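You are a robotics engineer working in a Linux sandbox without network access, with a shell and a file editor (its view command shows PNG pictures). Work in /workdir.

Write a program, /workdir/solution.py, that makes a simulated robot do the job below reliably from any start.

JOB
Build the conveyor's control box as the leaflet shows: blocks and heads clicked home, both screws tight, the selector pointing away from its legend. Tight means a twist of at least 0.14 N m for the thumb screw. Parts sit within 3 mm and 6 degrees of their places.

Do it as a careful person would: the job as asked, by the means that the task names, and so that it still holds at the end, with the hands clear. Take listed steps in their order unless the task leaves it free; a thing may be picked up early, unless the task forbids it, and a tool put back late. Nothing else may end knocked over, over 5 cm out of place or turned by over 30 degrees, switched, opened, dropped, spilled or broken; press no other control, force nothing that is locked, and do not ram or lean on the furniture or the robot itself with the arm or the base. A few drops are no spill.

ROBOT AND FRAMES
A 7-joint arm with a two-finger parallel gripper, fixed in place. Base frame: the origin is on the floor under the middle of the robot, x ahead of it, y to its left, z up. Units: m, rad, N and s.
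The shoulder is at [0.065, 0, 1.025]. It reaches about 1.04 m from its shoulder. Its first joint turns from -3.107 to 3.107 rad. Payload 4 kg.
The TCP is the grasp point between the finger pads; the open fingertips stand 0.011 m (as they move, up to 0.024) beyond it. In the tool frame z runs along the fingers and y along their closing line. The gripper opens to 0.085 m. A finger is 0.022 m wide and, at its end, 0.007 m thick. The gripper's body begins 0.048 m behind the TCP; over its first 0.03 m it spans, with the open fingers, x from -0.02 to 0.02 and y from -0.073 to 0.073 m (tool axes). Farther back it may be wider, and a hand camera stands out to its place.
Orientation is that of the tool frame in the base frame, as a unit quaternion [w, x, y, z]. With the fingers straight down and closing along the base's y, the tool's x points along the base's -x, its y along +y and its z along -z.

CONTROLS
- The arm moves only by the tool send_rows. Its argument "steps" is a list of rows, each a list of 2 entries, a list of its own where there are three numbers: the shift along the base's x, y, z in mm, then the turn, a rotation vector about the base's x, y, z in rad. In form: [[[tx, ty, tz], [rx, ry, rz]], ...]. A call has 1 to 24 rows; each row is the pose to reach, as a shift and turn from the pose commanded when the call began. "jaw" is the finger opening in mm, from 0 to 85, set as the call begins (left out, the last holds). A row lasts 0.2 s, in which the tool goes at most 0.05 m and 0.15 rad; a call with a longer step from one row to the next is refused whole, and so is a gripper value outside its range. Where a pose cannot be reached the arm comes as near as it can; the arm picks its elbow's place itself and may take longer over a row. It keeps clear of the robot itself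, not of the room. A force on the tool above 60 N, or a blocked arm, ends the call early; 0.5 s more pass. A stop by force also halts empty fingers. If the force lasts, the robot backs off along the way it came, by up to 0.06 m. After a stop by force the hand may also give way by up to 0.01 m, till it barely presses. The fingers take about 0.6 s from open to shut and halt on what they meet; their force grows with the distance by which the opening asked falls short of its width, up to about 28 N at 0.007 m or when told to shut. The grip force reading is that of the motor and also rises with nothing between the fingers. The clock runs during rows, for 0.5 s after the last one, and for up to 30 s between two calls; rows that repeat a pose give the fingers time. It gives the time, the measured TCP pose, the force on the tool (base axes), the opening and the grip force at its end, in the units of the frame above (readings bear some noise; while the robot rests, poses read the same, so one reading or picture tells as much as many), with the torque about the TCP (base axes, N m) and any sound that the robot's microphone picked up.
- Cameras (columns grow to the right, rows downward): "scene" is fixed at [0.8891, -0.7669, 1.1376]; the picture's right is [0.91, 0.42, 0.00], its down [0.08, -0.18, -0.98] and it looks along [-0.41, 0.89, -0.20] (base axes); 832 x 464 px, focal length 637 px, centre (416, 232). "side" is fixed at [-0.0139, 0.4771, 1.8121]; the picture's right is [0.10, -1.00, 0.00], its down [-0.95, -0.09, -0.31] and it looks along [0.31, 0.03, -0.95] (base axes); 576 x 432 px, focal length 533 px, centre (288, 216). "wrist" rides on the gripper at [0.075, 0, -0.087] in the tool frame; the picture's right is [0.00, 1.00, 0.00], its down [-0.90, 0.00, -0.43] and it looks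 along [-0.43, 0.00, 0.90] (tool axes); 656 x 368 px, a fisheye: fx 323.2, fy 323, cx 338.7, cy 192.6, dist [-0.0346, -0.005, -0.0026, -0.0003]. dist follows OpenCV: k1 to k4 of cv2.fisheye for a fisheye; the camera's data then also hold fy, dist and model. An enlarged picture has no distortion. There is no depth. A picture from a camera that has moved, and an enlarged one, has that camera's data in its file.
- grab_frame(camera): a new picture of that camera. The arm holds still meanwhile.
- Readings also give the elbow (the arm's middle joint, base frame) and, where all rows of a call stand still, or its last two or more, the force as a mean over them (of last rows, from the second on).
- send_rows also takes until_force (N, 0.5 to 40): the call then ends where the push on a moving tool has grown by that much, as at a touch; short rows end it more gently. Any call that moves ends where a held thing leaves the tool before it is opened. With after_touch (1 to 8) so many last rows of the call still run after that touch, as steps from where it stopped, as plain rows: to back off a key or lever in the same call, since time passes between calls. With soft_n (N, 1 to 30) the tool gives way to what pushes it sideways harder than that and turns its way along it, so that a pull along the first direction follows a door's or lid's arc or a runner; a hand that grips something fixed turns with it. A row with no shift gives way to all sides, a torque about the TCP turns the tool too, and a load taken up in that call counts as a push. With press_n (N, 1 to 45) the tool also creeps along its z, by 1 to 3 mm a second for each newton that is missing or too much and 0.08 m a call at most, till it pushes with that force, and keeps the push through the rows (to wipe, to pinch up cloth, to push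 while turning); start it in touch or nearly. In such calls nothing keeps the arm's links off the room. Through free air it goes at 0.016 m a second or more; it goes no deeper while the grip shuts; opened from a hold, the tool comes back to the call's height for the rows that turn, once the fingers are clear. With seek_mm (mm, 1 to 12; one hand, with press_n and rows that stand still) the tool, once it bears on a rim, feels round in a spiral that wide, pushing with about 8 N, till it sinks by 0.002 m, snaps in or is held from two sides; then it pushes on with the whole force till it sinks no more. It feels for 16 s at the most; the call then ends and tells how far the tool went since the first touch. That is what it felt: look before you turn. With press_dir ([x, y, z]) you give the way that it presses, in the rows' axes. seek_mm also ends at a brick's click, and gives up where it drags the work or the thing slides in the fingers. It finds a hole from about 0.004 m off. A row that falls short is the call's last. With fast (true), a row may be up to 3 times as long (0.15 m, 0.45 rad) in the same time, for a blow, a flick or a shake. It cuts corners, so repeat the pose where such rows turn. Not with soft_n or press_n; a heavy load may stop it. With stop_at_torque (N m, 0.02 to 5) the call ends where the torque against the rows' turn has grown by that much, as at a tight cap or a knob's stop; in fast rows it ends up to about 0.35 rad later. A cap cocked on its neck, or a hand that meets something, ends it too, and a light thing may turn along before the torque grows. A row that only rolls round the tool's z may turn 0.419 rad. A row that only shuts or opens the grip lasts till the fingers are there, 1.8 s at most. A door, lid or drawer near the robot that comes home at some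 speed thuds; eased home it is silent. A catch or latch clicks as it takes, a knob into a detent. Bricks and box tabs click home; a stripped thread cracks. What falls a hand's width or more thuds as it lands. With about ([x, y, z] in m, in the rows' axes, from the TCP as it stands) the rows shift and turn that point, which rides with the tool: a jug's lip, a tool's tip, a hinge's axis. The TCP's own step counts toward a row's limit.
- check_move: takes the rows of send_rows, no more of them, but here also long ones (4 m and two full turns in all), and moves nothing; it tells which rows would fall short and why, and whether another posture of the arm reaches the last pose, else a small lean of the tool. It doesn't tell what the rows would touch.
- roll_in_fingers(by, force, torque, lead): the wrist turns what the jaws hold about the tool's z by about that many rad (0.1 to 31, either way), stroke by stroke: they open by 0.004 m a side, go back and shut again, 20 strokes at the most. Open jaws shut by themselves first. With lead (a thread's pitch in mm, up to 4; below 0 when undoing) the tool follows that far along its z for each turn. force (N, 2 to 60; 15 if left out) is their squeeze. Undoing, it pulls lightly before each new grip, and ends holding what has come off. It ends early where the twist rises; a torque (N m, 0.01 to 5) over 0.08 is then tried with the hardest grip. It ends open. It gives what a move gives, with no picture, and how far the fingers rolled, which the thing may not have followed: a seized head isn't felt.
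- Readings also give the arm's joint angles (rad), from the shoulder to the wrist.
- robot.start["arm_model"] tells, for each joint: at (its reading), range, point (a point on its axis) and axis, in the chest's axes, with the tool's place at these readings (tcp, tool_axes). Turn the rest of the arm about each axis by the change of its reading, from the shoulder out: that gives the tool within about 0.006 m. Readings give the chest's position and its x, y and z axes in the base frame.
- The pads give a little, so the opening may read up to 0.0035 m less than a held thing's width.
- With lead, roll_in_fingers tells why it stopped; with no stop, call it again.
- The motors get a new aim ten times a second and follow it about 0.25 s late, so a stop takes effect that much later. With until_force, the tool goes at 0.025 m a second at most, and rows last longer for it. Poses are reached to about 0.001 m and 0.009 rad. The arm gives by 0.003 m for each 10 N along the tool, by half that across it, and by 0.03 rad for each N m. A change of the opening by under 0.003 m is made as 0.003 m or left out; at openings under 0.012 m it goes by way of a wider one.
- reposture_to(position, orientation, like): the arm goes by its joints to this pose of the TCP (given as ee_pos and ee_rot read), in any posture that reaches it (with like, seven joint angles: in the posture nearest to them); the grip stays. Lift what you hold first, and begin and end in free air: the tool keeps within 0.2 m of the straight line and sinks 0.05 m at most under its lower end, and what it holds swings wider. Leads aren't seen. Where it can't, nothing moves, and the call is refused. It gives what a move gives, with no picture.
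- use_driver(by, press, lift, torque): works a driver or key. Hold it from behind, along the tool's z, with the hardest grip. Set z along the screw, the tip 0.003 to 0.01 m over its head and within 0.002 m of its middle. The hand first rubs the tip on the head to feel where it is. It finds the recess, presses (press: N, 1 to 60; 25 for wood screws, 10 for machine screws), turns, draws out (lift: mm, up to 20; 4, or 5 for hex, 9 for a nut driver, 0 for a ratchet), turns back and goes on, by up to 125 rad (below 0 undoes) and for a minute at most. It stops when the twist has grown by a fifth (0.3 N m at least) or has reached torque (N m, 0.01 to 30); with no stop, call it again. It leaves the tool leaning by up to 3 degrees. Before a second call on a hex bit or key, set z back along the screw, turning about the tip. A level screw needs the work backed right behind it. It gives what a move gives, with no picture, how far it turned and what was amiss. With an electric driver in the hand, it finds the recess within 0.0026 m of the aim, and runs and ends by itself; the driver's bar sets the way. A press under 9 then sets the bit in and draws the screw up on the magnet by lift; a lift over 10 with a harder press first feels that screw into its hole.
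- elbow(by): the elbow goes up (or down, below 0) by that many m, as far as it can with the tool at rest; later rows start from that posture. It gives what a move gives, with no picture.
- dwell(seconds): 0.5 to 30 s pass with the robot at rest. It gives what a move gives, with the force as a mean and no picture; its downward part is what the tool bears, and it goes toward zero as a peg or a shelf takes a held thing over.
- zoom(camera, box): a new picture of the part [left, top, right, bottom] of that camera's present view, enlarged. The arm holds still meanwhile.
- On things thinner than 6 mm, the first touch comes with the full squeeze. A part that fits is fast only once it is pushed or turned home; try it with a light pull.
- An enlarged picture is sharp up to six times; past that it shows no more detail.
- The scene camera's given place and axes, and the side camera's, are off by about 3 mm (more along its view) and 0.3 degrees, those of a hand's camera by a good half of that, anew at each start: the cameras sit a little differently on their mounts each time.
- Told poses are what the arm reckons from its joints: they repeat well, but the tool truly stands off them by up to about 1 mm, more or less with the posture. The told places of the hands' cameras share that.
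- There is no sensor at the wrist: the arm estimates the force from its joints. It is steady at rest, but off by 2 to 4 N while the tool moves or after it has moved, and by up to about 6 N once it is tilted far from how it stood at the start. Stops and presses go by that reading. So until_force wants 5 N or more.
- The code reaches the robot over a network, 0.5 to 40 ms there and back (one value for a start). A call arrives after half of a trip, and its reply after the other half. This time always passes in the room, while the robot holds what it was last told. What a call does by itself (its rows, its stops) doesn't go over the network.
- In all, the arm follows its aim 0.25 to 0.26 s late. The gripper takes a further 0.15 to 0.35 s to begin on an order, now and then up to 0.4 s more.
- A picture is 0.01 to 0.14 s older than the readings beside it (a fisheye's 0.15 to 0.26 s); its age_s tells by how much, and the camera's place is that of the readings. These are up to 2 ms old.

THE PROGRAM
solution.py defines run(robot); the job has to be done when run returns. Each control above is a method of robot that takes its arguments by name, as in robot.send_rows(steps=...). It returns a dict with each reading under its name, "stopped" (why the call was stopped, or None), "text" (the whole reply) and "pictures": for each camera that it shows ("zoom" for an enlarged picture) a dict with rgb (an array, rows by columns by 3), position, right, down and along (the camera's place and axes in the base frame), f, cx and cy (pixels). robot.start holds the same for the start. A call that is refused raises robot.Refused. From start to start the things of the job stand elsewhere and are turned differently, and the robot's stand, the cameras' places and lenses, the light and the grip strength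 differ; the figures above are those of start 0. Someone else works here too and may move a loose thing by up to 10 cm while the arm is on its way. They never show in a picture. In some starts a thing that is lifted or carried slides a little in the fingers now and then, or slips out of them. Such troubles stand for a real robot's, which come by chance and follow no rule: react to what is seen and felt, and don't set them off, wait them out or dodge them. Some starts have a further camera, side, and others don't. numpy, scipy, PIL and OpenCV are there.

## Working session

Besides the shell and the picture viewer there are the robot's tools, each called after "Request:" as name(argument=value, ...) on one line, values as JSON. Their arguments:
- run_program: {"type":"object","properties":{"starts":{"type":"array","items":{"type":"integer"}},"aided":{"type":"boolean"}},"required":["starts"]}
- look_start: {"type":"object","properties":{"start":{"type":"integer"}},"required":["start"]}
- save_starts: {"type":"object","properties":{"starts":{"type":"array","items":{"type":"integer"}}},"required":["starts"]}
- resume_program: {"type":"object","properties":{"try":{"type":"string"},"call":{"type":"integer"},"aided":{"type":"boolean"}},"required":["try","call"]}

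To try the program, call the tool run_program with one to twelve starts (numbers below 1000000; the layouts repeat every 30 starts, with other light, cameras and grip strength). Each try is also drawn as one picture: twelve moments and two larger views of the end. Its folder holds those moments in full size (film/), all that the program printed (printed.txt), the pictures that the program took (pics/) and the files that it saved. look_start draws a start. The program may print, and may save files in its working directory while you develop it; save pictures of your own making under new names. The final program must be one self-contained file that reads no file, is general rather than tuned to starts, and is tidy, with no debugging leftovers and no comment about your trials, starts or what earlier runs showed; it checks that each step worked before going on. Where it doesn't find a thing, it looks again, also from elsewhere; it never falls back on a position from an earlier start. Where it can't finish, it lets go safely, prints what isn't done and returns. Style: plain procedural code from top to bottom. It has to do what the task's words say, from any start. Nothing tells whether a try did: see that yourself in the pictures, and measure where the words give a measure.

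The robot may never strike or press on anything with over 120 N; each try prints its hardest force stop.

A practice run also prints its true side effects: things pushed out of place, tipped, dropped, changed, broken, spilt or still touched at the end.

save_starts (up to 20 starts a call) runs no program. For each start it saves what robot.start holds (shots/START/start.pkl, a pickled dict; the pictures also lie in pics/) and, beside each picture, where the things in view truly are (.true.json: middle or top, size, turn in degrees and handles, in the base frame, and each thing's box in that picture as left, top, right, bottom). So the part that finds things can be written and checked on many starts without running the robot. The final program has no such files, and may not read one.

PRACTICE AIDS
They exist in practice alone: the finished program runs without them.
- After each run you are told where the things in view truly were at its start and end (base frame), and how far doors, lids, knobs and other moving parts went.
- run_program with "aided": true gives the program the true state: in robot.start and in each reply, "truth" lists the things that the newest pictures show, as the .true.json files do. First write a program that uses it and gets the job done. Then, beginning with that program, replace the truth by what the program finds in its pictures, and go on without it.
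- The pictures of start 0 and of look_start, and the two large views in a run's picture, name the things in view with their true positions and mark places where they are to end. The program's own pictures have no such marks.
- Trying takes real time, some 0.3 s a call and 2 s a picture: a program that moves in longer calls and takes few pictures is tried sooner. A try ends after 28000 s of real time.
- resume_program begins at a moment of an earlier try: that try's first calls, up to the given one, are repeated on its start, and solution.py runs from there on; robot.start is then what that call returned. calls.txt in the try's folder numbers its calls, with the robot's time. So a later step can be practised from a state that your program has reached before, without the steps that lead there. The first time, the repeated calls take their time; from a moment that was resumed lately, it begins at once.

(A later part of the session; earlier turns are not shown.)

```bash
cat /tmp/o1 /tmp/o2; ps aux | grep "dev/" | head -3 | cut -c1-150
```

```text
0 gre1 r0.76 su. | gre2 r0.55 u. | lam1 r0.79 u. | lam2 r0.58 su. | ter1 r0.52 u. | ter2 r0.77 su. | ter3 r0.77 ssu. 18s | scr1 r0.80 s. | scr2 r0.59 s. | but1 r0.70 u. | but2 r0.64 su. 14s | sel1 r0.37 u. 9s | sel2 r0.74 u. | sel3 r0.72 su. 16s | sel4 r0.78 u. | mus1 r0.64 u. 9s | mus2 r0.49 su. 24s
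1 gre1 r0.47 u. | gre2 r0.75 u. | lam1 r0.70 su. | lam2 r0.79 su. | ter1 r0.71 su. | ter2 r0.65 u. | ter3 r0.78 su. | scr1 r0.43 . | scr2 r0.64 s. | but1 r0.75 u. | but2 r0.58 su. 17s | sel1 r0.50 su. 15s | sel2 r0.49 u. 9s | sel3 r0.75 u. | sel4 r0.65 u. | mus1 r0.67 u. | mus2 r0.75 su. 16s
2 gre1 r0.72 u. | gre2 r0.77 X | lam1 r0.77 su. | lam2 r0.55 u. | ter1 r0.79 u. | ter2 r0.40 u. | ter3 r0.67 su. | scr1 r0.67 s. | scr2 r0.72 s. | but1 r0.64 u. | but2 r0.50 su. 17s | sel1 r0.75 u. | sel2 r0.53 su. 17s | sel3 r0.39 u. | sel4 r0.74 su. 13s | mus1 r0.30 u. 9s | mus2 r0.41 su. 21s
5 gre1 r0.38 u. | gre2 r0.71 su. | lam1 r0.63 u. | lam2 r0.80 u. | ter1 r0.58 u. | ter2 r0.70 su. | ter3 r0.61 su. | scr1 r0.58 . | scr2 r0.47 s. | but1 r0.68 u. | but2 r0.73 su. 11s | sel1 r0.46 su. 18s | sel2 r0.78 u. | sel3 r0.78 u. | sel4 r0.63 u. | mus1 r0.59 u. 8s | mus2 r0.72 su. 15s
7 gre1 r0.66 u. | gre2 r0.76 u. | lam1 r0.67 su. | lam2 r0.74 u. | ter1 r0.66 su. | ter2 r0.63 u. | ter3 r0.67 su. | scr1 r0.62 . | scr2 r0.65 s. | but1 r0.71 u. | but2 r0.55 su. 15s | sel1 r0.67 u. | sel2 r0.61 u. 8s | sel3 r0.64 u. | sel4 r0.74 u. | mus1 r0.77 u. | mus2 r0.75 su. 18s
agent      441  0.0  0.1   6164  5200 ?        Ss   10:44   0:00 bash /dev/fd/3
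agent     4267  0.0  0.0   6164  3492 ?        S    14:25   0:00 bash /dev/fd/3
agent     4268  0.0  0.0   5904  3068 ?        S    14:25   0:00 bash /dev/fd/3
```

```bash
cd /workdir; cat /tmp/bash_jobs.1000/cc43080e84a8/rc; cat /tmp/o1 | cut -c1-220 | head -50; echo; tail -5 /tmp/o2 | cut -c1-200; wc -l src/* solution.py; ps aux | grep python | head
```

```text
0 11 18s whiteP r0.84 l34 P
1 11 0.605] 20s lamp r0.81 l20 P; selector r0.49 l0 
2 11 20s 
3 11 ] 23s yellowP r0.83 l27 P; button r0.42 l0 
4 11 23s screw r0.45 l0 ; whiteP r0.86 l34 P; yellowP r0.84 l27 P; button r0.49 l0 
5 11 19s lamp r0.84 l27 P
6 11 16s 
7 11 23s screw r0.53 l0 ; greenP r0.85 l34 P; button r0.58 l0 ; selector r0.47 l0 
8 11 0.625] 23s button r0.36 l0 
9 11 24s terminal r0.83 l34 P; button r0.46 l0 ; selector r0.38 l0 
10 11 23s lamp r0.81 l20 P; greenP r0.82 l20 P; button r0.42 l0 
11 11 20s button r0.53 l0 ; selector r0.53 l0 
12 11 14s greenP r0.79 l20 P
13 11 0.615] 22s button r0.40 l0 
14 11 0.595] 17s cover NONE r=0.79; greenP r0.88 l34 P; whiteP r0.82 l27 P
15 11 19s 
16 11 21s green r0.75 l9 P; red r0.86 l41 P; terminal r0.77 l9 P
17 11 19s green r0.78 l20 P
18 11 23s red r0.85 l27 P; terminal r0.77 l14 P; screw r0.37 l0 ; button r0.40 l0 
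19 11 15s red r0.80 l20 P
20 11 18s 
21 11 ] 16s 
22 11 ] 18s button r0.47 l0 
23 11 ] 15s 
24 11 19s green r0.80 l27 P
25 11 ] 33s terminal r0.81 l20 P; cover r0.78 l14 P; screw r0.55 l9 ; screw r0.44 l4 ; greenP r0.67 l0 P; button r0.51 l9 ; selector r0.58 l4 
26 11 19s screw r0.64 l59 P
27 11 22s screw r0.39 l0 ; button r0.53 l0 ; selector r0.43 l0 
28 11 27s screw r0.52 l0 ; button r0.48 l0 ; selector r0.63 l0 
29 11 22s button r0.52 l0 

0 gre1 r0.76 su. | gre2 r0.55 u. | lam1 r0.79 u. | lam2 r0.58 su. | ter1 r0.52 u. | ter2 r0.77 su. | ter3 r0.77 ssu. 18s | scr1 r0.80 s. | scr2 r0.59 s. | but1 r0.70 u. | but2 r0.64 su. 14s | sel1 r0.
1 gre1 r0.47 u. | gre2 r0.75 u. | lam1 r0.70 su. | lam2 r0.79 su. | ter1 r0.71 su. | ter2 r0.65 u. | ter3 r0.78 su. | scr1 r0.43 . | scr2 r0.64 s. | but1 r0.75 u. | but2 r0.58 su. 17s | sel1 r0.50 su.
2 gre1 r0.72 u. | gre2 r0.77 X | lam1 r0.77 su. | lam2 r0.55 u. | ter1 r0.79 u. | ter2 r0.40 u. | ter3 r0.67 su. | scr1 r0.67 s. | scr2 r0.72 s. | but1 r0.64 u. | but2 r0.50 su. 17s | sel1 r0.75 u. | 
5 gre1 r0.38 u. | gre2 r0.71 su. | lam1 r0.63 u. | lam2 r0.80 u. | ter1 r0.58 u. | ter2 r0.70 su. | ter3 r0.61 su. | scr1 r0.58 . | scr2 r0.47 s. | but1 r0.68 u. | but2 r0.73 su. 11s | sel1 r0.46 su. 
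7 gre1 r0.66 u. | gre2 r0.76 u. | lam1 r0.67 su. | lam2 r0.74 u. | ter1 r0.66 su. | ter2 r0.63 u. | ter3 r0.67 su. | scr1 r0.62 . | scr2 r0.65 s. | but1 r0.71 u. | but2 r0.55 su. 15s | sel1 r0.67 u. |
    90 src/00_head.py
   247 src/10_models.py
    77 src/20_camera.py
   146 src/30_fit.py
   209 src/35_find.py
   193 src/40_arm.py
    87 src/45_move.py
   248 src/50_look.py
   190 src/60_plan.py
   332 src/70_work.py
   142 src/80_run.py
  1998 solution.py
  3959 total
agent     4427  0.0  0.0   4320  2640 ?        S    14:35   0:00 grep pythoncat: /tmp/bash_jobs.1000/cc43080e84a8/rc: No such file or directory
```

```bash
cd /workdir; cat src/00_head* src/10_models*
```

```text
"""Builds the conveyor's control box: blocks, cover, thumb screws, legend plates, heads.

The hand camera finds every thing by fitting a small solid model to its pictures. Each part is
picked, measured in the fingers, set on its place under force control and looked at again.
A pose is a 4 x 4 matrix in the base frame; units are m, rad and N, shapes are given in mm.
"""
from functools import lru_cache
from itertools import islice, product

import cv2
import numpy as np
from scipy.optimize import least_squares
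from scipy.spatial import cKDTree
from scipy.spatial.transform import Rotation

MM = 0.001
X, Y, Z = np.eye(3)
DOWN = np.diag([-1.0, 1.0, -1.0])
SHOULDER = np.array([0.06, 0.0, 1.025])
UPPER_ARM, FOREARM, HAND_LENGTH = 0.4208, 0.3143, 0.3095

# What the program knows: the robot, its last reading, the table, the things seen, what is held.
state = {}


# ---------------------------------------------------------------- poses

def pose(R=np.eye(3), p=(0, 0, 0)):
    T = np.eye(4)
    T[:3, :3], T[:3, 3] = R, p
    return T


def turn(vector):
    return cv2.Rodrigues(np.asarray(vector, float))[0]


def turn_of(R):
    return Rotation.from_matrix(R).as_rotvec()


def inverse(T):
    return pose(T[:3, :3].T, -T[:3, :3].T @ T[:3, 3])


def carry(T, points):
    return np.asarray(points, float) @ T[:3, :3].T + T[:3, 3]


def shifted(T, shift):
    return pose(T[:3, :3], T[:3, 3] + shift)


def turned_about(T, R, point):
    return pose(R @ T[:3, :3], R @ (T[:3, 3] - point) + point)


def length(v):
    return np.linalg.norm(v, axis=-1)


def unit(v):
    return v / np.maximum(length(v), 1e-12)[..., None]


def wrap(angle):
    return (angle + np.pi) % (2 * np.pi) - np.pi


def angle_between(a, b):
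    return np.arctan2(length(np.cross(a, b)), a @ b)


def swing(a, b):
    """The rotation vector of the shortest turn from direction a to direction b."""
    axis = np.cross(a, b)
    return (unit(axis) if length(axis) > 1e-9 else X) * angle_between(a, b)


def bearing(point):
    return np.arctan2(point[1] - SHOULDER[1], point[0] - SHOULDER[0])


def span_of(point):
    return length((point - SHOULDER)[..., :2])


def outward(point):
    return unit((point - SHOULDER) * (1, 1, 0))


# ---------------------------------------------------------------- shapes

# Colours of pixels and solids. KNOWN pixels belong to a thing found before, BLIND ones tell
# nothing; a METAL solid mirrors what is around it.
GREY, DARK, GREEN, RED, BLUE, YELLOW, WOOD, METAL, MAT, KNOWN, BLIND = range(11)
ARC = np.linspace(0, 2 * np.pi, 33)
CUBE = np.array([(x, y, z) for x in (-1, 1) for y in (-1, 1) for z in (-1, 1)], float)


def frame(x, y, z):
    """A level rectangle as a closed line."""
    return np.array([(x[i], y[j], z) for i, j in ((0, 0), (1, 0), (1, 1), (0, 1), (0, 0))]) * MM


def ring(radius, z, x=0.0, y=0.0):
    return np.stack([x + radius * np.cos(ARC), y + radius * np.sin(ARC), z + 0 * ARC], 1) * MM


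def box(colour, x, y, z, sharp=True):
    """A solid box; the edges of a sharp one can be fitted to a picture."""
    low, high = np.array([x, y, z], float).T * MM
    middle, half = (low + high) / 2, (high - low) / 2
    lines = [frame(x, y, z[0]), frame(x, y, z[1])]
    lines += [np.array([(a, b, z[0]), (a, b, z[1])]) * MM for a in x for b in y]
    return dict(colour=colour, middle=middle, half=half, round=False, sharp=sharp,
                corners=middle + CUBE * half, lines=lines if sharp else [])


def rod(colour, radius, z, x=0.0, y=0.0, sharp=True):
    """A solid upright cylinder."""
    lines = [ring(radius, z[0], x, y), ring(radius, z[1], x, y)]
    return dict(colour=colour, middle=np.array([x, y, (z[0] + z[1]) / 2]) * MM, round=True,
                half=np.array([radius, radius, (z[1] - z[0]) / 2]) * MM, sharp=sharp,
                corners=np.vstack([line[:-1:2] for line in lines]), lines=lines if sharp else [])


def around(half, middle=0.0):
    return middle - half, middle + half


def along_line(line, spacing):
    """Evenly spaced points of a line, and its direction at each."""
    steps = np.diff(line, axis=0)
    run = np.r_[0, np.cumsum(length(steps))]
    count = max(1, round(run[-1] / spacing))
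    at = (np.arange(count) + 0.5) / count * run[-1]
    index = np.searchsorted(run, at) - 1
    direction = unit(steps)[index]
    return line[index] + direction * (at - run[index])[:, None], direction


def ticks(half, step):
    count = max(1, round(2 * half / step))
    return ((np.arange(count) + 0.5) / count * 2 - 1) * half


def faces(solid, step):
    """Points spread over a solid's surface, and at each the normal times the area it stands for."""
    half, points, areas = solid['half'], [], []
    for axis in (2,) if solid['round'] else (0, 1, 2):
        for side in (-1, 1):
            grid = [[side * half[i]] if i == axis else ticks(half[i], step) for i in range(3)]
            face = np.stack(np.meshgrid(*grid), -1).reshape(-1, 3)
            area = 4 * half.prod() / half[axis]
            if solid['round']:
                face, area = face[length(face[:, :2]) < half[0]], area * np.pi / 4
            points.append(face)
            areas.append(np.tile(side * np.eye(3)[axis] * area / len(face), (len(face), 1)))
    if solid['round']:
        angle, z = (a.ravel() for a in np.meshgrid(ticks(np.pi, min(step / half[0], 0.8)),
                                                   ticks(half[2], step)))
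        normal = np.stack([np.cos(angle), np.sin(angle), 0 * z], 1)
        points.append(normal * half[0] + np.outer(z, Z))
        areas.append(normal * 4 * np.pi * half[0] * half[2] / len(z))
    return np.vstack(points) + solid['middle'], np.vstack(areas)


def distance(solids, points):
    """How far each point lies outside the solids (below zero: inside)."""
    result = np.full(len(points), np.inf)
    for solid in solids:
        local = points - solid['middle']
        beyond = np.abs(local) - solid['half']
        if solid['round']:
            beyond = np.stack([length(local[:, :2]) - solid['half'][0], beyond[:, 2]], 1)
        result = np.minimum(result, length(np.maximum(beyond, 0)) + np.minimum(beyond.max(1), 0))
    return result


def skin(solids, step):
    """The outer surface of some solids: points, their areas as normals, their colours."""
    parts = [faces(solid, step) for solid in solids]
    colours = np.concatenate([[s['colour']] * len(part[0]) for s, part in zip(solids, parts)])
    points, areas = (np.vstack(part) for part in zip(*parts))
    outer = distance(solids, points + unit(areas) * 0.5 * MM) > 0
    return points[outer], areas[outer], np.uint8(colours[outer])


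def shape(colours, solids, marks=(), rests=(), turns=1, spacing=1.0, count=1, grips=()):
    """A thing's model: the colours it is found by, its solids, painted marks, the ways it lies
    other than upright (rotation vectors in degrees), how often it repeats in a turn about its z
    (0: it is round), the spacing of its edge points, how many of it there are, and its grips
    (the point between the fingertips, the closing line and the width)."""
    lines = [line for solid in solids for line in solid['lines']] + list(marks)
    samples = [along_line(line, spacing * MM) for line in lines]
    corners = np.vstack([solid['corners'] for solid in solids])
    middle = (corners.min(0) + corners.max(0)) / 2
    points = np.vstack([s[0] for s in samples])
    return dict(colours=colours, solids=solids, corners=corners, middle=middle, turns=turns,
                radius=length(corners - middle).max(), spacing=spacing * MM, count=count,
                lines=lines, points=points, directions=np.vstack([s[1] for s in samples]),
                skin=skin(solids, 3 * spacing * MM),
                cloud=np.vstack([corners, points[::2], skin(solids, (2 * spacing + 1) * MM)[0]]),
                rests=[turn(np.radians(rest)) for rest in [(0, 0, 0)] + list(rests)],
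                grips=[(np.array(at) * MM, line, width * MM) for at, line, width in grips])


def round_grips(z, width):
    return [((0, 0, z), turn(Z * angle) @ X, width) for angle in np.arange(12) * np.pi / 12]


def block_shape(colour, plunger, count):
    solids = [box(colour, around(5.85), around(17.8), (0, 27.9))]
    solids += [rod(METAL, 3, (27.9, 28.5), y=y) for y in ((-12, 0, 12), (-12, 12))[plunger]]
    if plunger:
        solids.append(rod(GREY if colour == GREY else DARK, 3, (27.9, 32.7)))
    rests = [(0, 90, 0), (90, 0, 0)] + [(180, 0, 0)] * (not plunger)
    return shape([colour], solids, rests=rests, turns=2, count=count,
                 grips=[((0, 0, 17), Y, 35.8), ((0, 0, 17), X, 11.8)])


def plate_shape(colour):
    bars = [((-20, 20), (-29, -14.4)), ((-20, 20), (14.4, 18)),
            ((-20, -14.4), around(14.4)), ((14.4, 20), around(14.4))]
    marks = box(colour, around(19.9), (-28.9, 17.9), (0, 3.8))['lines']
    marks += [frame(around(14.4), around(14.4), z) for z in (0, 2.7)]
    return shape([colour], [box(colour, x, y, (0, 3.8), sharp=False) for x, y in bars], marks,
                 spacing=0.9, grips=[((0, -5.5, 5.5), Y, 47), ((0, -5.5, 5.5), X, 40)])


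def head_shape(colours, top, marks, rests, turns=0, grip=(19.5, 32.9)):
    solids = [rod(DARK, 10.5, (0, 13)), rod(METAL, 16.4, (13, 22.4))] + top
    return shape(colours, solids, marks, rests, turns, spacing=1.1, grips=round_grips(*grip))


POCKETS = [(-59, 'green block'), (-37, 'lamp block'), (-11, 'green block'), (11, 'green block'),
           (37, 'red block'), (59, 'red block'), (80, 'terminal block')]
POSTS = (-97, 97)
BOSSES = [(-48, 'green plate', 'button head'), (0, 'white plate', 'selector head'),
          (48, 'yellow plate', 'mushroom head')]
BLOCK_COLOURS = {'green block': GREEN, 'lamp block': GREY, 'red block': RED,
                 'terminal block': BLUE}

SHAPES = {
    'leaflet': shape([GREY], [box(GREY, around(210), (0, 300), (-4, 0))], spacing=6),
    'leaflet foot': shape([], [box(GREY, around(215), (0, 210), (0, 30))], spacing=6),
    'base': shape(
        [GREY],
        [box(GREY, around(140), around(42), (0, 7.8), sharp=False),
         box(GREY, around(110.2), around(30.2), (8, 10.8))]
        + [box(BLOCK_COLOURS[kind], around(5, x), around(16), (11, 12.4), sharp=False)
           for x, kind in POCKETS]
        + [box(GREY, around(104), y, (11, 20), sharp=False) for y in ((-26, -24), (24, 26))]
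        + [box(GREY, around(5.9, x), around(5.9), (11, 62)) for x in POSTS],
        [frame(around(139), around(41.1), 8)]
        + [frame(around(5, x), around(16), 12.4) for x, _ in POCKETS], spacing=2,
        grips=[((x, 0, 48), line, 11.8) for x in POSTS for line in (X, Y)]),
    'cover': shape(
        [GREY],
        [box(DARK, (110, 132), around(9), (16, 34), sharp=False),
         box(GREY, around(109.9), around(29.8), (0, 53.9))]
        + [box(GREY, around(14, x), around(14), (54, 58.2)) for x, _, _ in BOSSES]
        + [rod(METAL, 11, (58.2, 58.3), x, sharp=False) for x, _, _ in BOSSES],
        [ring(10.9, 58.3, x) for x, _, _ in BOSSES] + [ring(2.8, 53.9, x) for x in POSTS],
        spacing=2.5, grips=[((0, 0, 34), Y, 59.8)]),
    'green block': block_shape(GREEN, True, 3),
    'red block': block_shape(RED, True, 2),
    'lamp block': block_shape(GREY, True, 1),
    'terminal block': block_shape(BLUE, False, 1),
    'screw': shape([GREY], [rod(METAL, 2.47, (0, 12)), rod(METAL, 6, (12, 16)),
                            rod(METAL, 9.1, (16, 27.9))],
                   rests=[(0, 90, 0), (0, 180, 0)], turns=0, spacing=0.7, count=2,
                   grips=round_grips(22, 18.2)),
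    'green plate': plate_shape(GREEN),
    'white plate': plate_shape(GREY),
    'yellow plate': plate_shape(YELLOW),
    'button head': head_shape([GREEN, GREY], [rod(GREEN, 12.5, (22.4, 27))], [ring(15, 24)],
                              [(0, 80, 0), (0, 180, 0)]),
    'selector head': head_shape([GREY], [rod(DARK, 13.5, (22.4, 27.5)),
                                         box(DARK, around(4.4), around(15.7), (28, 41.4)),
                                         box(GREY, around(1.3), (2, 15.2), (41.9, 42))],
                                [ring(15, 24)], [(0, 115, 0), (0, -115, 0), (90, 0, 0), (-90, 0, 0)],
                                turns=1),
    'mushroom head': head_shape([RED], [rod(RED, 9, (22.4, 32), sharp=False),
                                        rod(RED, 19.05, (32, 39.7)),
                                        rod(RED, 13, (39.7, 45), sharp=False)], [],
                                [(0, 82, 0), (0, 180, 0)], grip=(35.5, 38.1)),
    'drilled rack': shape([WOOD], [box(WOOD, around(122), around(28), (0, 20))], turns=2, spacing=3),
    'slotted rack': shape(
        [WOOD], [box(WOOD, around(100), around(34), (0, 5))]
        + [box(WOOD, around(2, x), around(23), (5, 15)) for x in np.linspace(-82.5, 82.5, 6)],
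        turns=2, spacing=3),
}
SHAPES['leaflet']['rests'] = [turn(X * np.pi / 3)]


def add_to_base(kind, shift):
    """Makes a mounted part one with the base. The edges to fit are those of the base and its
    blocks at first, and the cover's once that is on."""
    base, part = SHAPES['base'], SHAPES[kind]
    solids = base['solids'] + [dict(s, middle=s['middle'] + shift, corners=s['corners'] + shift)
                               for s in part['solids']]
    lines, grips = base['lines'], base['grips']
    if kind.endswith('block'):
        lines = lines + [line + shift for line in part['lines']]
    if kind == 'cover':
        lines = [line + shift for line in part['lines']]
        grips = [(shift + at + X * x, line, width)
                 for at, line, width in part['grips'] for x in (-0.07, 0, 0.07)]
    whole = shape([GREY], [dict(s, lines=[], sharp=False) for s in solids], lines, spacing=2)
    SHAPES['base'] = dict(whole, grips=grips)


def tip_depth(opening):
    """How far the fingertips stand beyond the TCP at an opening."""
    return np.sqrt(0.05715 ** 2 - (opening / 2 - 0.0053) ** 2) - 0.0325


@lru_cache(64)
def hand_solids(opening):
    """The gripper at an opening, in the tool frame."""
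    h, t = opening / 2 / MM, tip_depth(opening) / MM
    finger = [(around(11), (h, h + 7), (t - 37.5, t)),
              (around(7.5), (h + 7, h + 14), (t - 40, t - 6.5)),
              (around(19.5), (max(h - 4, 4), h + 16), (t - 56, t - 38)),
              (around(14), (h + 16, h + 32), (t - 60, t - 42)),
              (around(19.5), (8, 62 + h / 4), (-100, t - 56))]
    solids = [box(DARK, x, side, z, sharp=False)
              for x, y, z in finger for side in (y, (-y[1], -y[0]))]
    return solids + [box(DARK, around(20), around(38), (-100, -48), sharp=False)]


HAND_REST = [rod(DARK, 40, (-160, -95)), rod(DARK, 47, (-360, -160)),
             box(DARK, (-57, -35), around(16), (-122, -80)),
             box(DARK, (40, 100), around(15), (-125, -82)),
             box(DARK, (30, 78), around(46), (-168, -138))]
```

```bash
cd /workdir; kill -- -$(cat /tmp/bash_jobs.1000/cc43080e84a8/pid); cat src/40_arm.py src/45_move.py src/60_plan.py
```

```text
# ---------------------------------------------------------------- the arm

STILL = [[0, 0, 0], [0, 0, 0]]


class Mishap(Exception):
    """A step went otherwise than planned and has to be begun again."""


def call(control, **arguments):
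    """Uses one of the robot's controls and keeps its readings."""
    try:
        reply = getattr(state['robot'], control)(**arguments)
    except state['robot'].Refused as refusal:
        raise Mishap(f'{control} was refused: {refusal}')
    trace(control, arguments, reply)  #dev
    if 'ee_pos' in reply:
        state.update(reading=reply, aim=None)
    state['snaps'] += any(line.startswith('heard') and 'snap' in line
                          for line in reply['text'].splitlines())
    return reply


def tool():
    w, x, y, z = state['reading']['ee_rot']
    return pose(Rotation.from_quat([x, y, z, w]).as_matrix(), state['reading']['ee_pos'])


def gap():
    return state['reading']['finger_gap']


def joints():
    return state['reading']['joint angles']


def wrist_of(T):
    return T[:3, 3] - HAND_LENGTH * T[:3, 2]


def lean_of(T):
    return swing(-Z, T[:3, 2])


def roll_of(T):
    """The last joint's angle, roughly; it is zero with the camera facing away from the robot."""
    level = turn(-lean_of(T)) @ T[:3, 0]
    return wrap(np.arctan2(level[1], level[0]) - bearing(wrist_of(T)))


def tool_pose(position, lean, roll):
    wrist = position + HAND_LENGTH * turn(lean) @ Z
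    return pose(turn(lean) @ turn(Z * (bearing(wrist) + roll + np.pi)) @ DOWN, position)


def posture(T):
    """Joint angles for a tool pose with the elbow above the line from shoulder to wrist."""
    arm, heading = wrist_of(T) - SHOULDER, bearing(wrist_of(T))
    span = np.clip(length(arm), 0.2, UPPER_ARM + FOREARM - 1e-4)
    bend = np.arccos((span ** 2 - UPPER_ARM ** 2 - FOREARM ** 2) / (2 * UPPER_ARM * FOREARM))
    lift = angle_between(Z, arm) - np.arcsin(FOREARM * np.sin(bend) / span)
    local = (turn(Z * heading) @ turn(Y * (lift + bend))).T @ T[:3, :3]
    spin, nod = np.arctan2(local[1, 2], local[0, 2]), angle_between(Z, local[:, 2])
    last = (turn(Z * spin) @ turn(Y * nod)).T @ local[:, 0]
    return np.array([heading, lift, 0, bend, -spin, nod, np.arctan2(last[1], -last[0])])


def reachable(T, span=0.722):
    """Whether the arm reaches a pose with the elbow up, the wrist bent down and no joint at an end."""
    if not 0.27 < length(wrist_of(T) - SHOULDER) < span or span_of(wrist_of(T)) < 0.14:
        return False
    roll, (spin, nod, last) = roll_of(T), posture(T)[4:]
    return (nod < 1.97 and np.sin(nod) * np.cos(spin) > 0.15
            and max(abs(roll), abs(roll + wrap(last - roll))) < 2.95)


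def drawn_in(T, span=0.722):
    """The pose moved level toward the robot as far as it takes to come within reach."""
    wrist = wrist_of(T)
    most = np.sqrt(max(span ** 2 - (wrist[2] - SHOULDER[2]) ** 2, 0.01))
    return shifted(T, -outward(wrist) * max(0, span_of(wrist) - most))


def follow(path, rest=0, **options):
    """Sends poses as rows, with some rows at rest at the end; returns the last reply. The rows
    count from between the last aim and the measured pose, which takes out half of its error."""
    path = list(path) + [path[-1]] * rest
    origin = tool() if state['aim'] is None else straight(state['aim'], tool())(0.5)
    for first in range(0, len(path), 24):
        rows = [[((T[:3, 3] - origin[:3, 3]) / MM).tolist(),
                 turn_of(T[:3, :3] @ origin[:3, :3].T).tolist()] for T in path[first:first + 24]]
        reply = call('send_rows', steps=rows, **options)
        if reply['stopped']:
            return reply
        origin = path[first:first + 24][-1]
    if (apart(origin, tool()) < (2 * MM, 0.02)).all():
        state['aim'] = origin
    return reply


def paced(curve, step=0.04, angle=0.13):
    """Poses along curve(0..1), one for each row, with a gentle start and end."""
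    fine = np.linspace(0, 1, 25)
    poses = [curve(s) for s in fine]
    cost = [max(length(b[:3, 3] - a[:3, 3]) / step,
                length(turn_of(b[:3, :3] @ a[:3, :3].T)) / angle, 1e-6)
            for a, b in zip(poses, poses[1:])]
    run = np.r_[0, np.cumsum(cost)]
    rows = np.ones(int(np.ceil(run[-1] + (run[-1] > 0.5))))
    rows[[0, -1]] = 0.5
    return [curve(s) for s in np.interp(np.cumsum(rows) / rows.sum() * run[-1], run, fine)]


def straight(a, b):
    rotation = turn_of(b[:3, :3] @ a[:3, :3].T)
    return lambda s: pose(turn(rotation * s) @ a[:3, :3], a[:3, 3] + s * (b[:3, 3] - a[:3, 3]))


def sweep(a, b):
    """A line between two poses that skirts the robot and keeps the last joint inside its range."""
    rolls = np.array([roll_of(a), roll_of(b)])
    if abs(rolls[0]) > 2.6 and rolls[0] * joints()[6] < 0:
        rolls[0] -= 2 * np.pi * np.sign(rolls[0])
    leans = [turn(-Z * bearing(T[:3, 3])) @ lean_of(T) for T in (a, b)]
    least = min(span_of(a[:3, 3]), span_of(b[:3, 3]), 0.4)

    def curve(s):
        point, lean, roll = (one + s * (two - one) for one, two in ((a[:3, 3], b[:3, 3]), leans, rolls))
        return tool_pose(point + outward(point) * max(0, least - span_of(point)),
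                         turn(Z * bearing(point)) @ lean, roll)
    return curve


def apart(a, b):
    """The distance and the angle between two poses."""
    return np.array([length(a[:3, 3] - b[:3, 3]), length(turn_of(a[:3, :3] @ b[:3, :3].T))])


def move(path, rest=1, **options):
    """Follows poses through free air."""
    reply = follow(path, rest, **options)
    if reply['stopped']:
        raise Mishap(reply['stopped'])


def settle(T, tolerance=0.45 * MM):
    """Goes the short way to a pose, and again till the readings agree with it."""
    for _ in range(4):
        if (apart(tool(), T) < (tolerance, 0.008)).all():
            break
        move(paced(straight(tool(), T), 0.02, 0.08))


def rise(height):
    """Goes straight up, as far as the arm reaches, till the TCP is that high over the table."""
    top = drawn_in(shifted(tool(), Z * max(0, state['z'] + height - tool()[2, 3])))
    follow(paced(straight(tool(), top), 0.025), 1)


def reposture(T):
    x, y, z, w = Rotation.from_matrix(T[:3, :3]).as_quat().tolist()
    call('reposture_to', position=T[:3, 3].tolist(), orientation=[w, x, y, z],
         like=posture(T).tolist())


def aimed(eye, target, side):
    """The tool pose that has the camera at eye, the target clear of the fingers and y near side."""
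    sight = unit(target - eye)
    y = unit(side - (side @ sight) * sight)
    R = np.stack([np.cross(y, sight), y, sight], 1) @ turn(Y * 0.27)
    return pose(R, eye - R @ state['mount'][:3, 3])


def hand_view(picture):
    view = view_of(picture)
    view.update(camera=view['told'] @ state['mount_error'], tool=tool(), gap=gap())
    return view


def glance():
    return hand_view(call('grab_frame', camera='wrist')['pictures']['wrist'])


def close_up(points):
    """An enlarged picture of the part of the hand camera's view that holds the points."""
    lens = dict(state['lens'], camera=tool() @ state['mount'] @ state['mount_error'])
    pixels, size = project(lens, points), np.array(lens['rgb'].shape[1::-1])
    half = np.clip(np.ptp(pixels, axis=0).max() / 2, 60, size.min() / 2 - 1)
    middle = np.clip((pixels.min(0) + pixels.max(0)) / 2, half, size - half)
    corners = np.r_[middle - half, middle + half].astype(int).tolist()
    return hand_view(call('zoom', camera='wrist', box=corners)['pictures']['zoom'])



# ---------------------------------------------------------------- moving among the things

SPARE = 8 * MM  # The hand's body and camera keep this much more distance than its fingers.
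REST_CORNERS = np.vstack([solid['corners'] for solid in HAND_REST])


def things_but(*skip):
    return [thing for thing in state['things'] if not any(thing is other for other in skip)]


def cloud_of(things):
    """Points on the surfaces of some things, but for those that are likely mere reflections."""
    return np.vstack([np.zeros((0, 3))] + [carry(thing['T'], SHAPES[thing['kind']]['cloud'])
                                           for thing in things if not thing.get('doubtful')])


def screens_of(things, point):
    """The solids and poses of the things that may stand in front of a point."""
    return [(SHAPES[thing['kind']]['solids'], thing['T']) for thing in things
            if length(middle_of(thing) - point) < SHAPES[thing['kind']]['radius'] + 0.14]


def bottom_of(kind, T):
    return carry(T, SHAPES[kind]['corners'])[:, 2].min()


def hand_bottom(T, opening):
    """The height of the hand's lowest point."""
    corners = np.vstack([solid['corners'] for solid in hand_solids(round(opening, 3))])
    return min(carry(T, corners)[:, 2].min(), carry(T, REST_CORNERS)[:, 2].min() - SPARE)


def hand_room(T, opening, cloud):
    """The distance from the hand to the nearest of some points, up to 0.03."""
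    local = carry(inverse(T), cloud)
    local = local[(length(local[:, :2]) < 0.14) & (local[:, 2] < 0.055)]
    near = local[(np.abs(local[:, 0]) < 0.05) & (local[:, 2] > -0.13)]
    return min(distance(hand_solids(round(opening, 3)), near).min(initial=0.03),
               distance(HAND_REST, local[local[:, 2] < -0.04]).min(initial=1) - SPARE)


def thing_room(kind, T, cloud):
    """The distance from a thing to the nearest of some points, up to 0.03."""
    model, local = SHAPES[kind], carry(inverse(T), cloud)
    near = local[length(local - model['middle']) < model['radius'] + 0.03]
    return distance(model['solids'], near).min(initial=0.03)


def passes(T, opening, cloud, floor):
    """Whether the hand, and what it holds, is well clear of the things and above a height."""
    held = state['held']
    if held and (bottom_of(held['kind'], T @ held['H']) < floor
                 or thing_room(held['kind'], T @ held['H'], cloud) < 0.01):
        return False
    return hand_bottom(T, opening) > floor and hand_room(T, opening, cloud) > 0.01


def travel(goal, opening=None):
    """Goes up as far as the things on the way demand, across and down to a pose."""
    start, cloud, width = tool(), cloud_of(state['things']), max(gap(), opening or 0)
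    curve, height = sweep(start, goal), state['z']
    floor = state['z'] + (0.07 if (apart(start, goal) > (0.03, 0.4)).any() else 0)

    def lifted(s):
        T = curve(s)
        return drawn_in(shifted(T, Z * max(0, height - T[2, 3])), 0.726)
    for s in np.linspace(0, 1, 2 * len(paced(curve)) + 1):
        while height < state['z'] + 0.4 and not passes(lifted(s), width, cloud, floor):
            height += 0.005
    path = []
    for leg, step in ((straight(start, lifted(0)), 0.025), (lifted, 0.04),
                      (straight(lifted(1), goal), 0.025)):
        path += paced(leg, step) + [leg(1)]
    move(path, 0, **({} if opening is None else {'jaw': opening / MM}))
    if abs(joints()[2]) > 0.6:
        before = joints(), tool(), state['reading']['clock']  #dev
        call('elbow', by=0.3)
        note('elbow', np.array(before[0]), np.array(joints()), apart(before[1], tool()) * 1000, round(state['reading']['clock'] - before[2], 1))  #dev
    if (apart(tool(), goal) > (0.004, 0.04)).any() or joints()[5] < 0 or abs(joints()[4]) > 2:
        note('travel fell short', apart(tool(), goal), joints())  #dev
        rise(max(height - state['z'], 0.22))
        reposture(drawn_in(shifted(goal, Z * max(0, tool()[2, 3] - goal[2, 3]))))
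        move(paced(straight(tool(), goal), 0.025))
    if (apart(tool(), goal) > (0.004, 0.04)).any():
        raise Mishap('the arm fell short of its goal')


# ---------------------------------------------------------------- choosing grasps and places

APPROACH = 0.045
PAD = np.stack(np.meshgrid(np.arange(-10, 11, 2), [0], -0.4 - np.arange(30)), -1).reshape(-1, 3) * MM


def pad_area(kind, H, width):
    """How many square mm of the less covered finger pad lie on a held thing."""
    pads = [carry(inverse(H), PAD + (0, side * (width / 2 - MM), tip_depth(width))) for side in (-1, 1)]
    return min(2 * (distance(SHAPES[kind]['solids'], pad) < 0).sum() for pad in pads)


def lean_cost(T):
    lean = length(lean_of(T))
    return 0.7 * lean + 2 * lean ** 2


def roll_cost(T):
    return 0.02 * abs(roll_of(T)) ** 3


def grasp_options(kind, T):
    """The grasps on a thing that the arm can reach and that clear the table, cheapest first."""
    options, bottom = [], bottom_of(kind, T)
    floor = bottom if abs(bottom - state['z']) < 2 * MM else state['z']
    for rank, (at, line, width) in enumerate(SHAPES[kind]['grips']):
        tips = CUBE[:4, 1:] * (0.011, width / 2 + 0.007)
        tips = np.c_[tips, np.full(4, tip_depth(width))]
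        for y in np.outer((-1, 1), T[:3, :3] @ line):
            if abs(y[2]) > 0.65:
                continue
            down = -T[:3, 2] if T[2, 2] > 0.6 else unit(y * y[2] - Z)
            for lean in np.radians([0, 4, 9, 14, 20, 27, 34, 41, 47, 53, 59, 65]):
                for z in {tuple(turn(y * lean * side) @ down) for side in (-1, 1)}:
                    G = pose(np.stack([np.cross(y, z), y, z], 1), carry(T, at))
                    G = G @ pose(p=Z * (5 * MM - tip_depth(width)))
                    G = shifted(G, T[:3, 2] * max(0, 0.5 * MM - carry(inverse(T) @ G, tips)[:, 2].min()))
                    G = shifted(G, Z * max(0, floor + 0.5 * MM - hand_bottom(G, width)))
                    if not (reachable(G) and reachable(G @ pose(p=-Z * APPROACH))):
                        continue
                    cost = lean_cost(G) + roll_cost(G) + 0.6 * rank * (len(SHAPES[kind]['grips']) == 2)
                    for lift in np.array([0, 1, 3, 6]) * MM:
                        H = inverse(shifted(G, Z * lift)) @ T
                        area = pad_area(kind, H, width)
                        options += [dict(cost=cost + 20 / area + 50 * lift + extra, H=H, width=width,
                                         at=at, line=T[:3, :3].T @ y, opening=width + spare, margin=margin)
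                                    for extra, spare, margin in ((0, 0.014, 3 * MM), (1.2, 0.007, 0.3 * MM))
                                    if area > 5]
    return sorted(options, key=lambda option: option['cost'])


def can_take(option, T, cloud):
    if 'clear' not in option:
        G = T @ inverse(option['H'])
        option['clear'] = all(hand_room(G @ pose(p=-Z * back), option['opening'], cloud) > option['margin']
                              for back in np.linspace(0, APPROACH, 4))
    return option['clear']


def can_put(option, goal, cloud, hover):
    """Whether the hand can lower a thing to a pose, let go and draw back."""
    G = shifted(goal @ inverse(option['H']), Z * 0.8 * MM)
    poses = [G, shifted(G, Z * hover / 2), shifted(G, Z * hover), G @ pose(p=-Z * APPROACH)]
    return (all(map(reachable, poses)) and hand_bottom(G, option['width']) > state['z']
            and all(hand_room(T, option['width'] + 0.008, cloud) > 0.7 * MM for T in poses))


def seat_for(kind, option, seat, cloud):
    """The cost and the pose in the base's frame with which a grasp seats a part, or None."""
    count, best, choices = SHAPES[kind]['turns'] or 12, None, []
    for k in range(count):
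        local = pose(turn(Z * 2 * np.pi * k / count), seat)
        G = state['base']['T'] @ local @ inverse(option['H'])
        choices.append((lean_cost(G) + roll_cost(G), local, G))
    for cost, local, G in sorted(choices, key=lambda choice: choice[0]):
        if best and cost > best[0] - 0.05:
            break
        cost += max(0, 1 - hand_room(G, option['width'] + 0.008, cloud) / 0.005)
        if (not best or cost < best[0]) and can_put(option, state['base']['T'] @ local, cloud,
                                                    entry_of(kind) + HOVER):
            best = cost, local
    return best


def free_spots(kind, T, cloud):
    """Places on the table within easy reach, those that are free and near a pose first."""
    table, half = state['table']
    inset = half - 0.03 - min(SHAPES[kind]['radius'], 0.04)
    spots = carry(table, [(x, y, 0) for x in ticks(inset[0], 0.04) for y in ticks(inset[1], 0.04)])
    free = cKDTree(cloud[:, :2]).query(spots[:, :2])[0]
    cost = (length((spots - T[:3, 3])[:, :2]) + 12 * np.maximum(0, 0.085 - free)
            + 8 * np.maximum(0, np.abs(span_of(spots) - 0.51) - 0.09))
    return spots[np.argsort(cost)[:30 if is_large(kind) else 10]]


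def laid(kind, R, spot):
    return pose(R, lowered(kind, R[None], spot[None], np.zeros(1))[0])


def next_rests(kind, T, G):
    """Turns in which a thing may be set down: extra cost, the turn at release and at rest."""
    tilt, R = swing(T[:3, 2], Z), T[:3, :3]
    if kind != 'screw':
        upright = turn(tilt) @ R
        yield 0, upright, upright
        if length(tilt) > 1:
            yield 0.8, turn(tilt - 0.17 * unit(tilt)) @ R, upright
    if length(tilt) > 2.6:
        for side in (-1, 1):
            on_its_side = turn(G[:3, 1] * side * np.pi / 2) @ R
            yield 3, on_its_side, on_its_side
    yield 12, R, R


def near(cloud, T):
    return cloud[length(cloud - T[:3, 3]) < 0.45]


def direct_ways(kind, T, seat, cloud, options):
    """Grasps that take a part and put it on its seat, each with the part's pose there."""
    at_part = np.vstack([near(cloud, T), carry(T, SHAPES[kind]['cloud'])])
    at_base = near(cloud, state['base']['T'])
    for option in options:
        if (angle_between(option['H'][:3, 2], -Z) < (1.15 if kind == 'screw' else 0.27)
                and can_take(option, T, at_part)):
            found = seat_for(kind, option, seat, at_base)
            if found:
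                yield dict(option, cost=option['cost'] + found[0], seat=found[1])


def ways_by_table(kind, T, cloud, options, drop=2 * MM):
    """Grasps that take a part and set it down, letting it drop by at most so much, each with its
    pose at release and at rest. A lying part is turned so that its top points away from the robot."""
    at_part = np.vstack([near(cloud, T), carry(T, SHAPES[kind]['cloud'])])
    choices, spots = [], free_spots(kind, T, cloud)
    for option in options:
        for extra, R, rest in next_rests(kind, T, T @ inverse(option['H'])):
            G = laid(kind, R, spots[0]) @ inverse(option['H'])
            fall = max(0, state['z'] - hand_bottom(G, option['width']))
            if fall < drop:
                choices.append((option['cost'] + extra + lean_cost(G) + 500 * fall, option, R, rest, fall))
    for _, option, R, rest, fall in sorted(choices, key=lambda choice: choice[0]):
        if not can_take(option, T, at_part):
            continue
        goals = []
        for (rank, spot), yaw in product(enumerate(spots), np.arange(-5, 7) * np.pi / 6):
            goal = shifted(laid(kind, turn(Z * yaw) @ R, spot), Z * fall)
            after, G = laid(kind, turn(Z * yaw) @ rest, spot), goal @ inverse(option['H'])
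            if reachable(G, 0.7):
                cost = rank / len(spots) + roll_cost(G) + 0.05 * abs(yaw)
                cost += (G[:3, 2] @ outward(spot)) ** 2 + 4 * (after[:3, 2] @ outward(spot) - 0.2) ** 2
                goals.append((cost, goal, after))
        for _, goal, after in sorted(goals, key=lambda goal: goal[0]):
            if thing_room(kind, goal, cloud) > 0.015 and can_put(option, goal, cloud, 0.02):
                yield dict(option, place=goal, after=after)


def plan(kind, T, seat, cloud, depth=2):
    """A grasp on a part, with either its pose on the seat or a place that leads on to that."""
    options = grasp_options(kind, T)
    ways = list(islice(direct_ways(kind, T, seat, cloud, options), 1 if depth < 2 else 8))
    if ways or depth == 0:
        return min(ways, key=lambda way: way['cost'], default=None)
    for way in islice(ways_by_table(kind, T, cloud, options), 3 * depth):
        if plan(kind, way['after'], seat, cloud, depth - 1):
            return way
        ways.append(way)
    return ways[0] if ways and depth == 2 else None


def awkward_grasp(thing):
    """For a part that no proper grasp takes: one that comes askew, so that the part turns as the
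    fingers shut, and if need be one that may brush other small parts aside."""
    kind, T, options = thing['kind'], thing['T'], []
    for tilt, yaw in product((0, -0.3, 0.3), (0, -0.3, 0.3, -0.6, 0.6)):
        for across in (X, Y)[:1 + bool(tilt)]:
            aligned = turned_about(T, turn(Z * yaw) @ turn(T[:3, :3] @ across * tilt), middle_of(thing))
            skew = abs(yaw) + abs(tilt)
            options += [dict(option, cost=option['cost'] + 3 * skew, H=option['H'] @ inverse(aligned) @ T,
                             opening=min(0.085, option['opening'] + 0.025 * skew))
                        for option in grasp_options(kind, aligned)]
    options.sort(key=lambda option: option['cost'])
    for things in (state['things'], [thing] + [other for other in state['things'] if is_large(other['kind'])]):
        cloud = near(cloud_of(things), T)
        for option in options:
            if can_take(dict(option), T, cloud):
                return option
    raise Mishap(f'the {kind} cannot be grasped')
```

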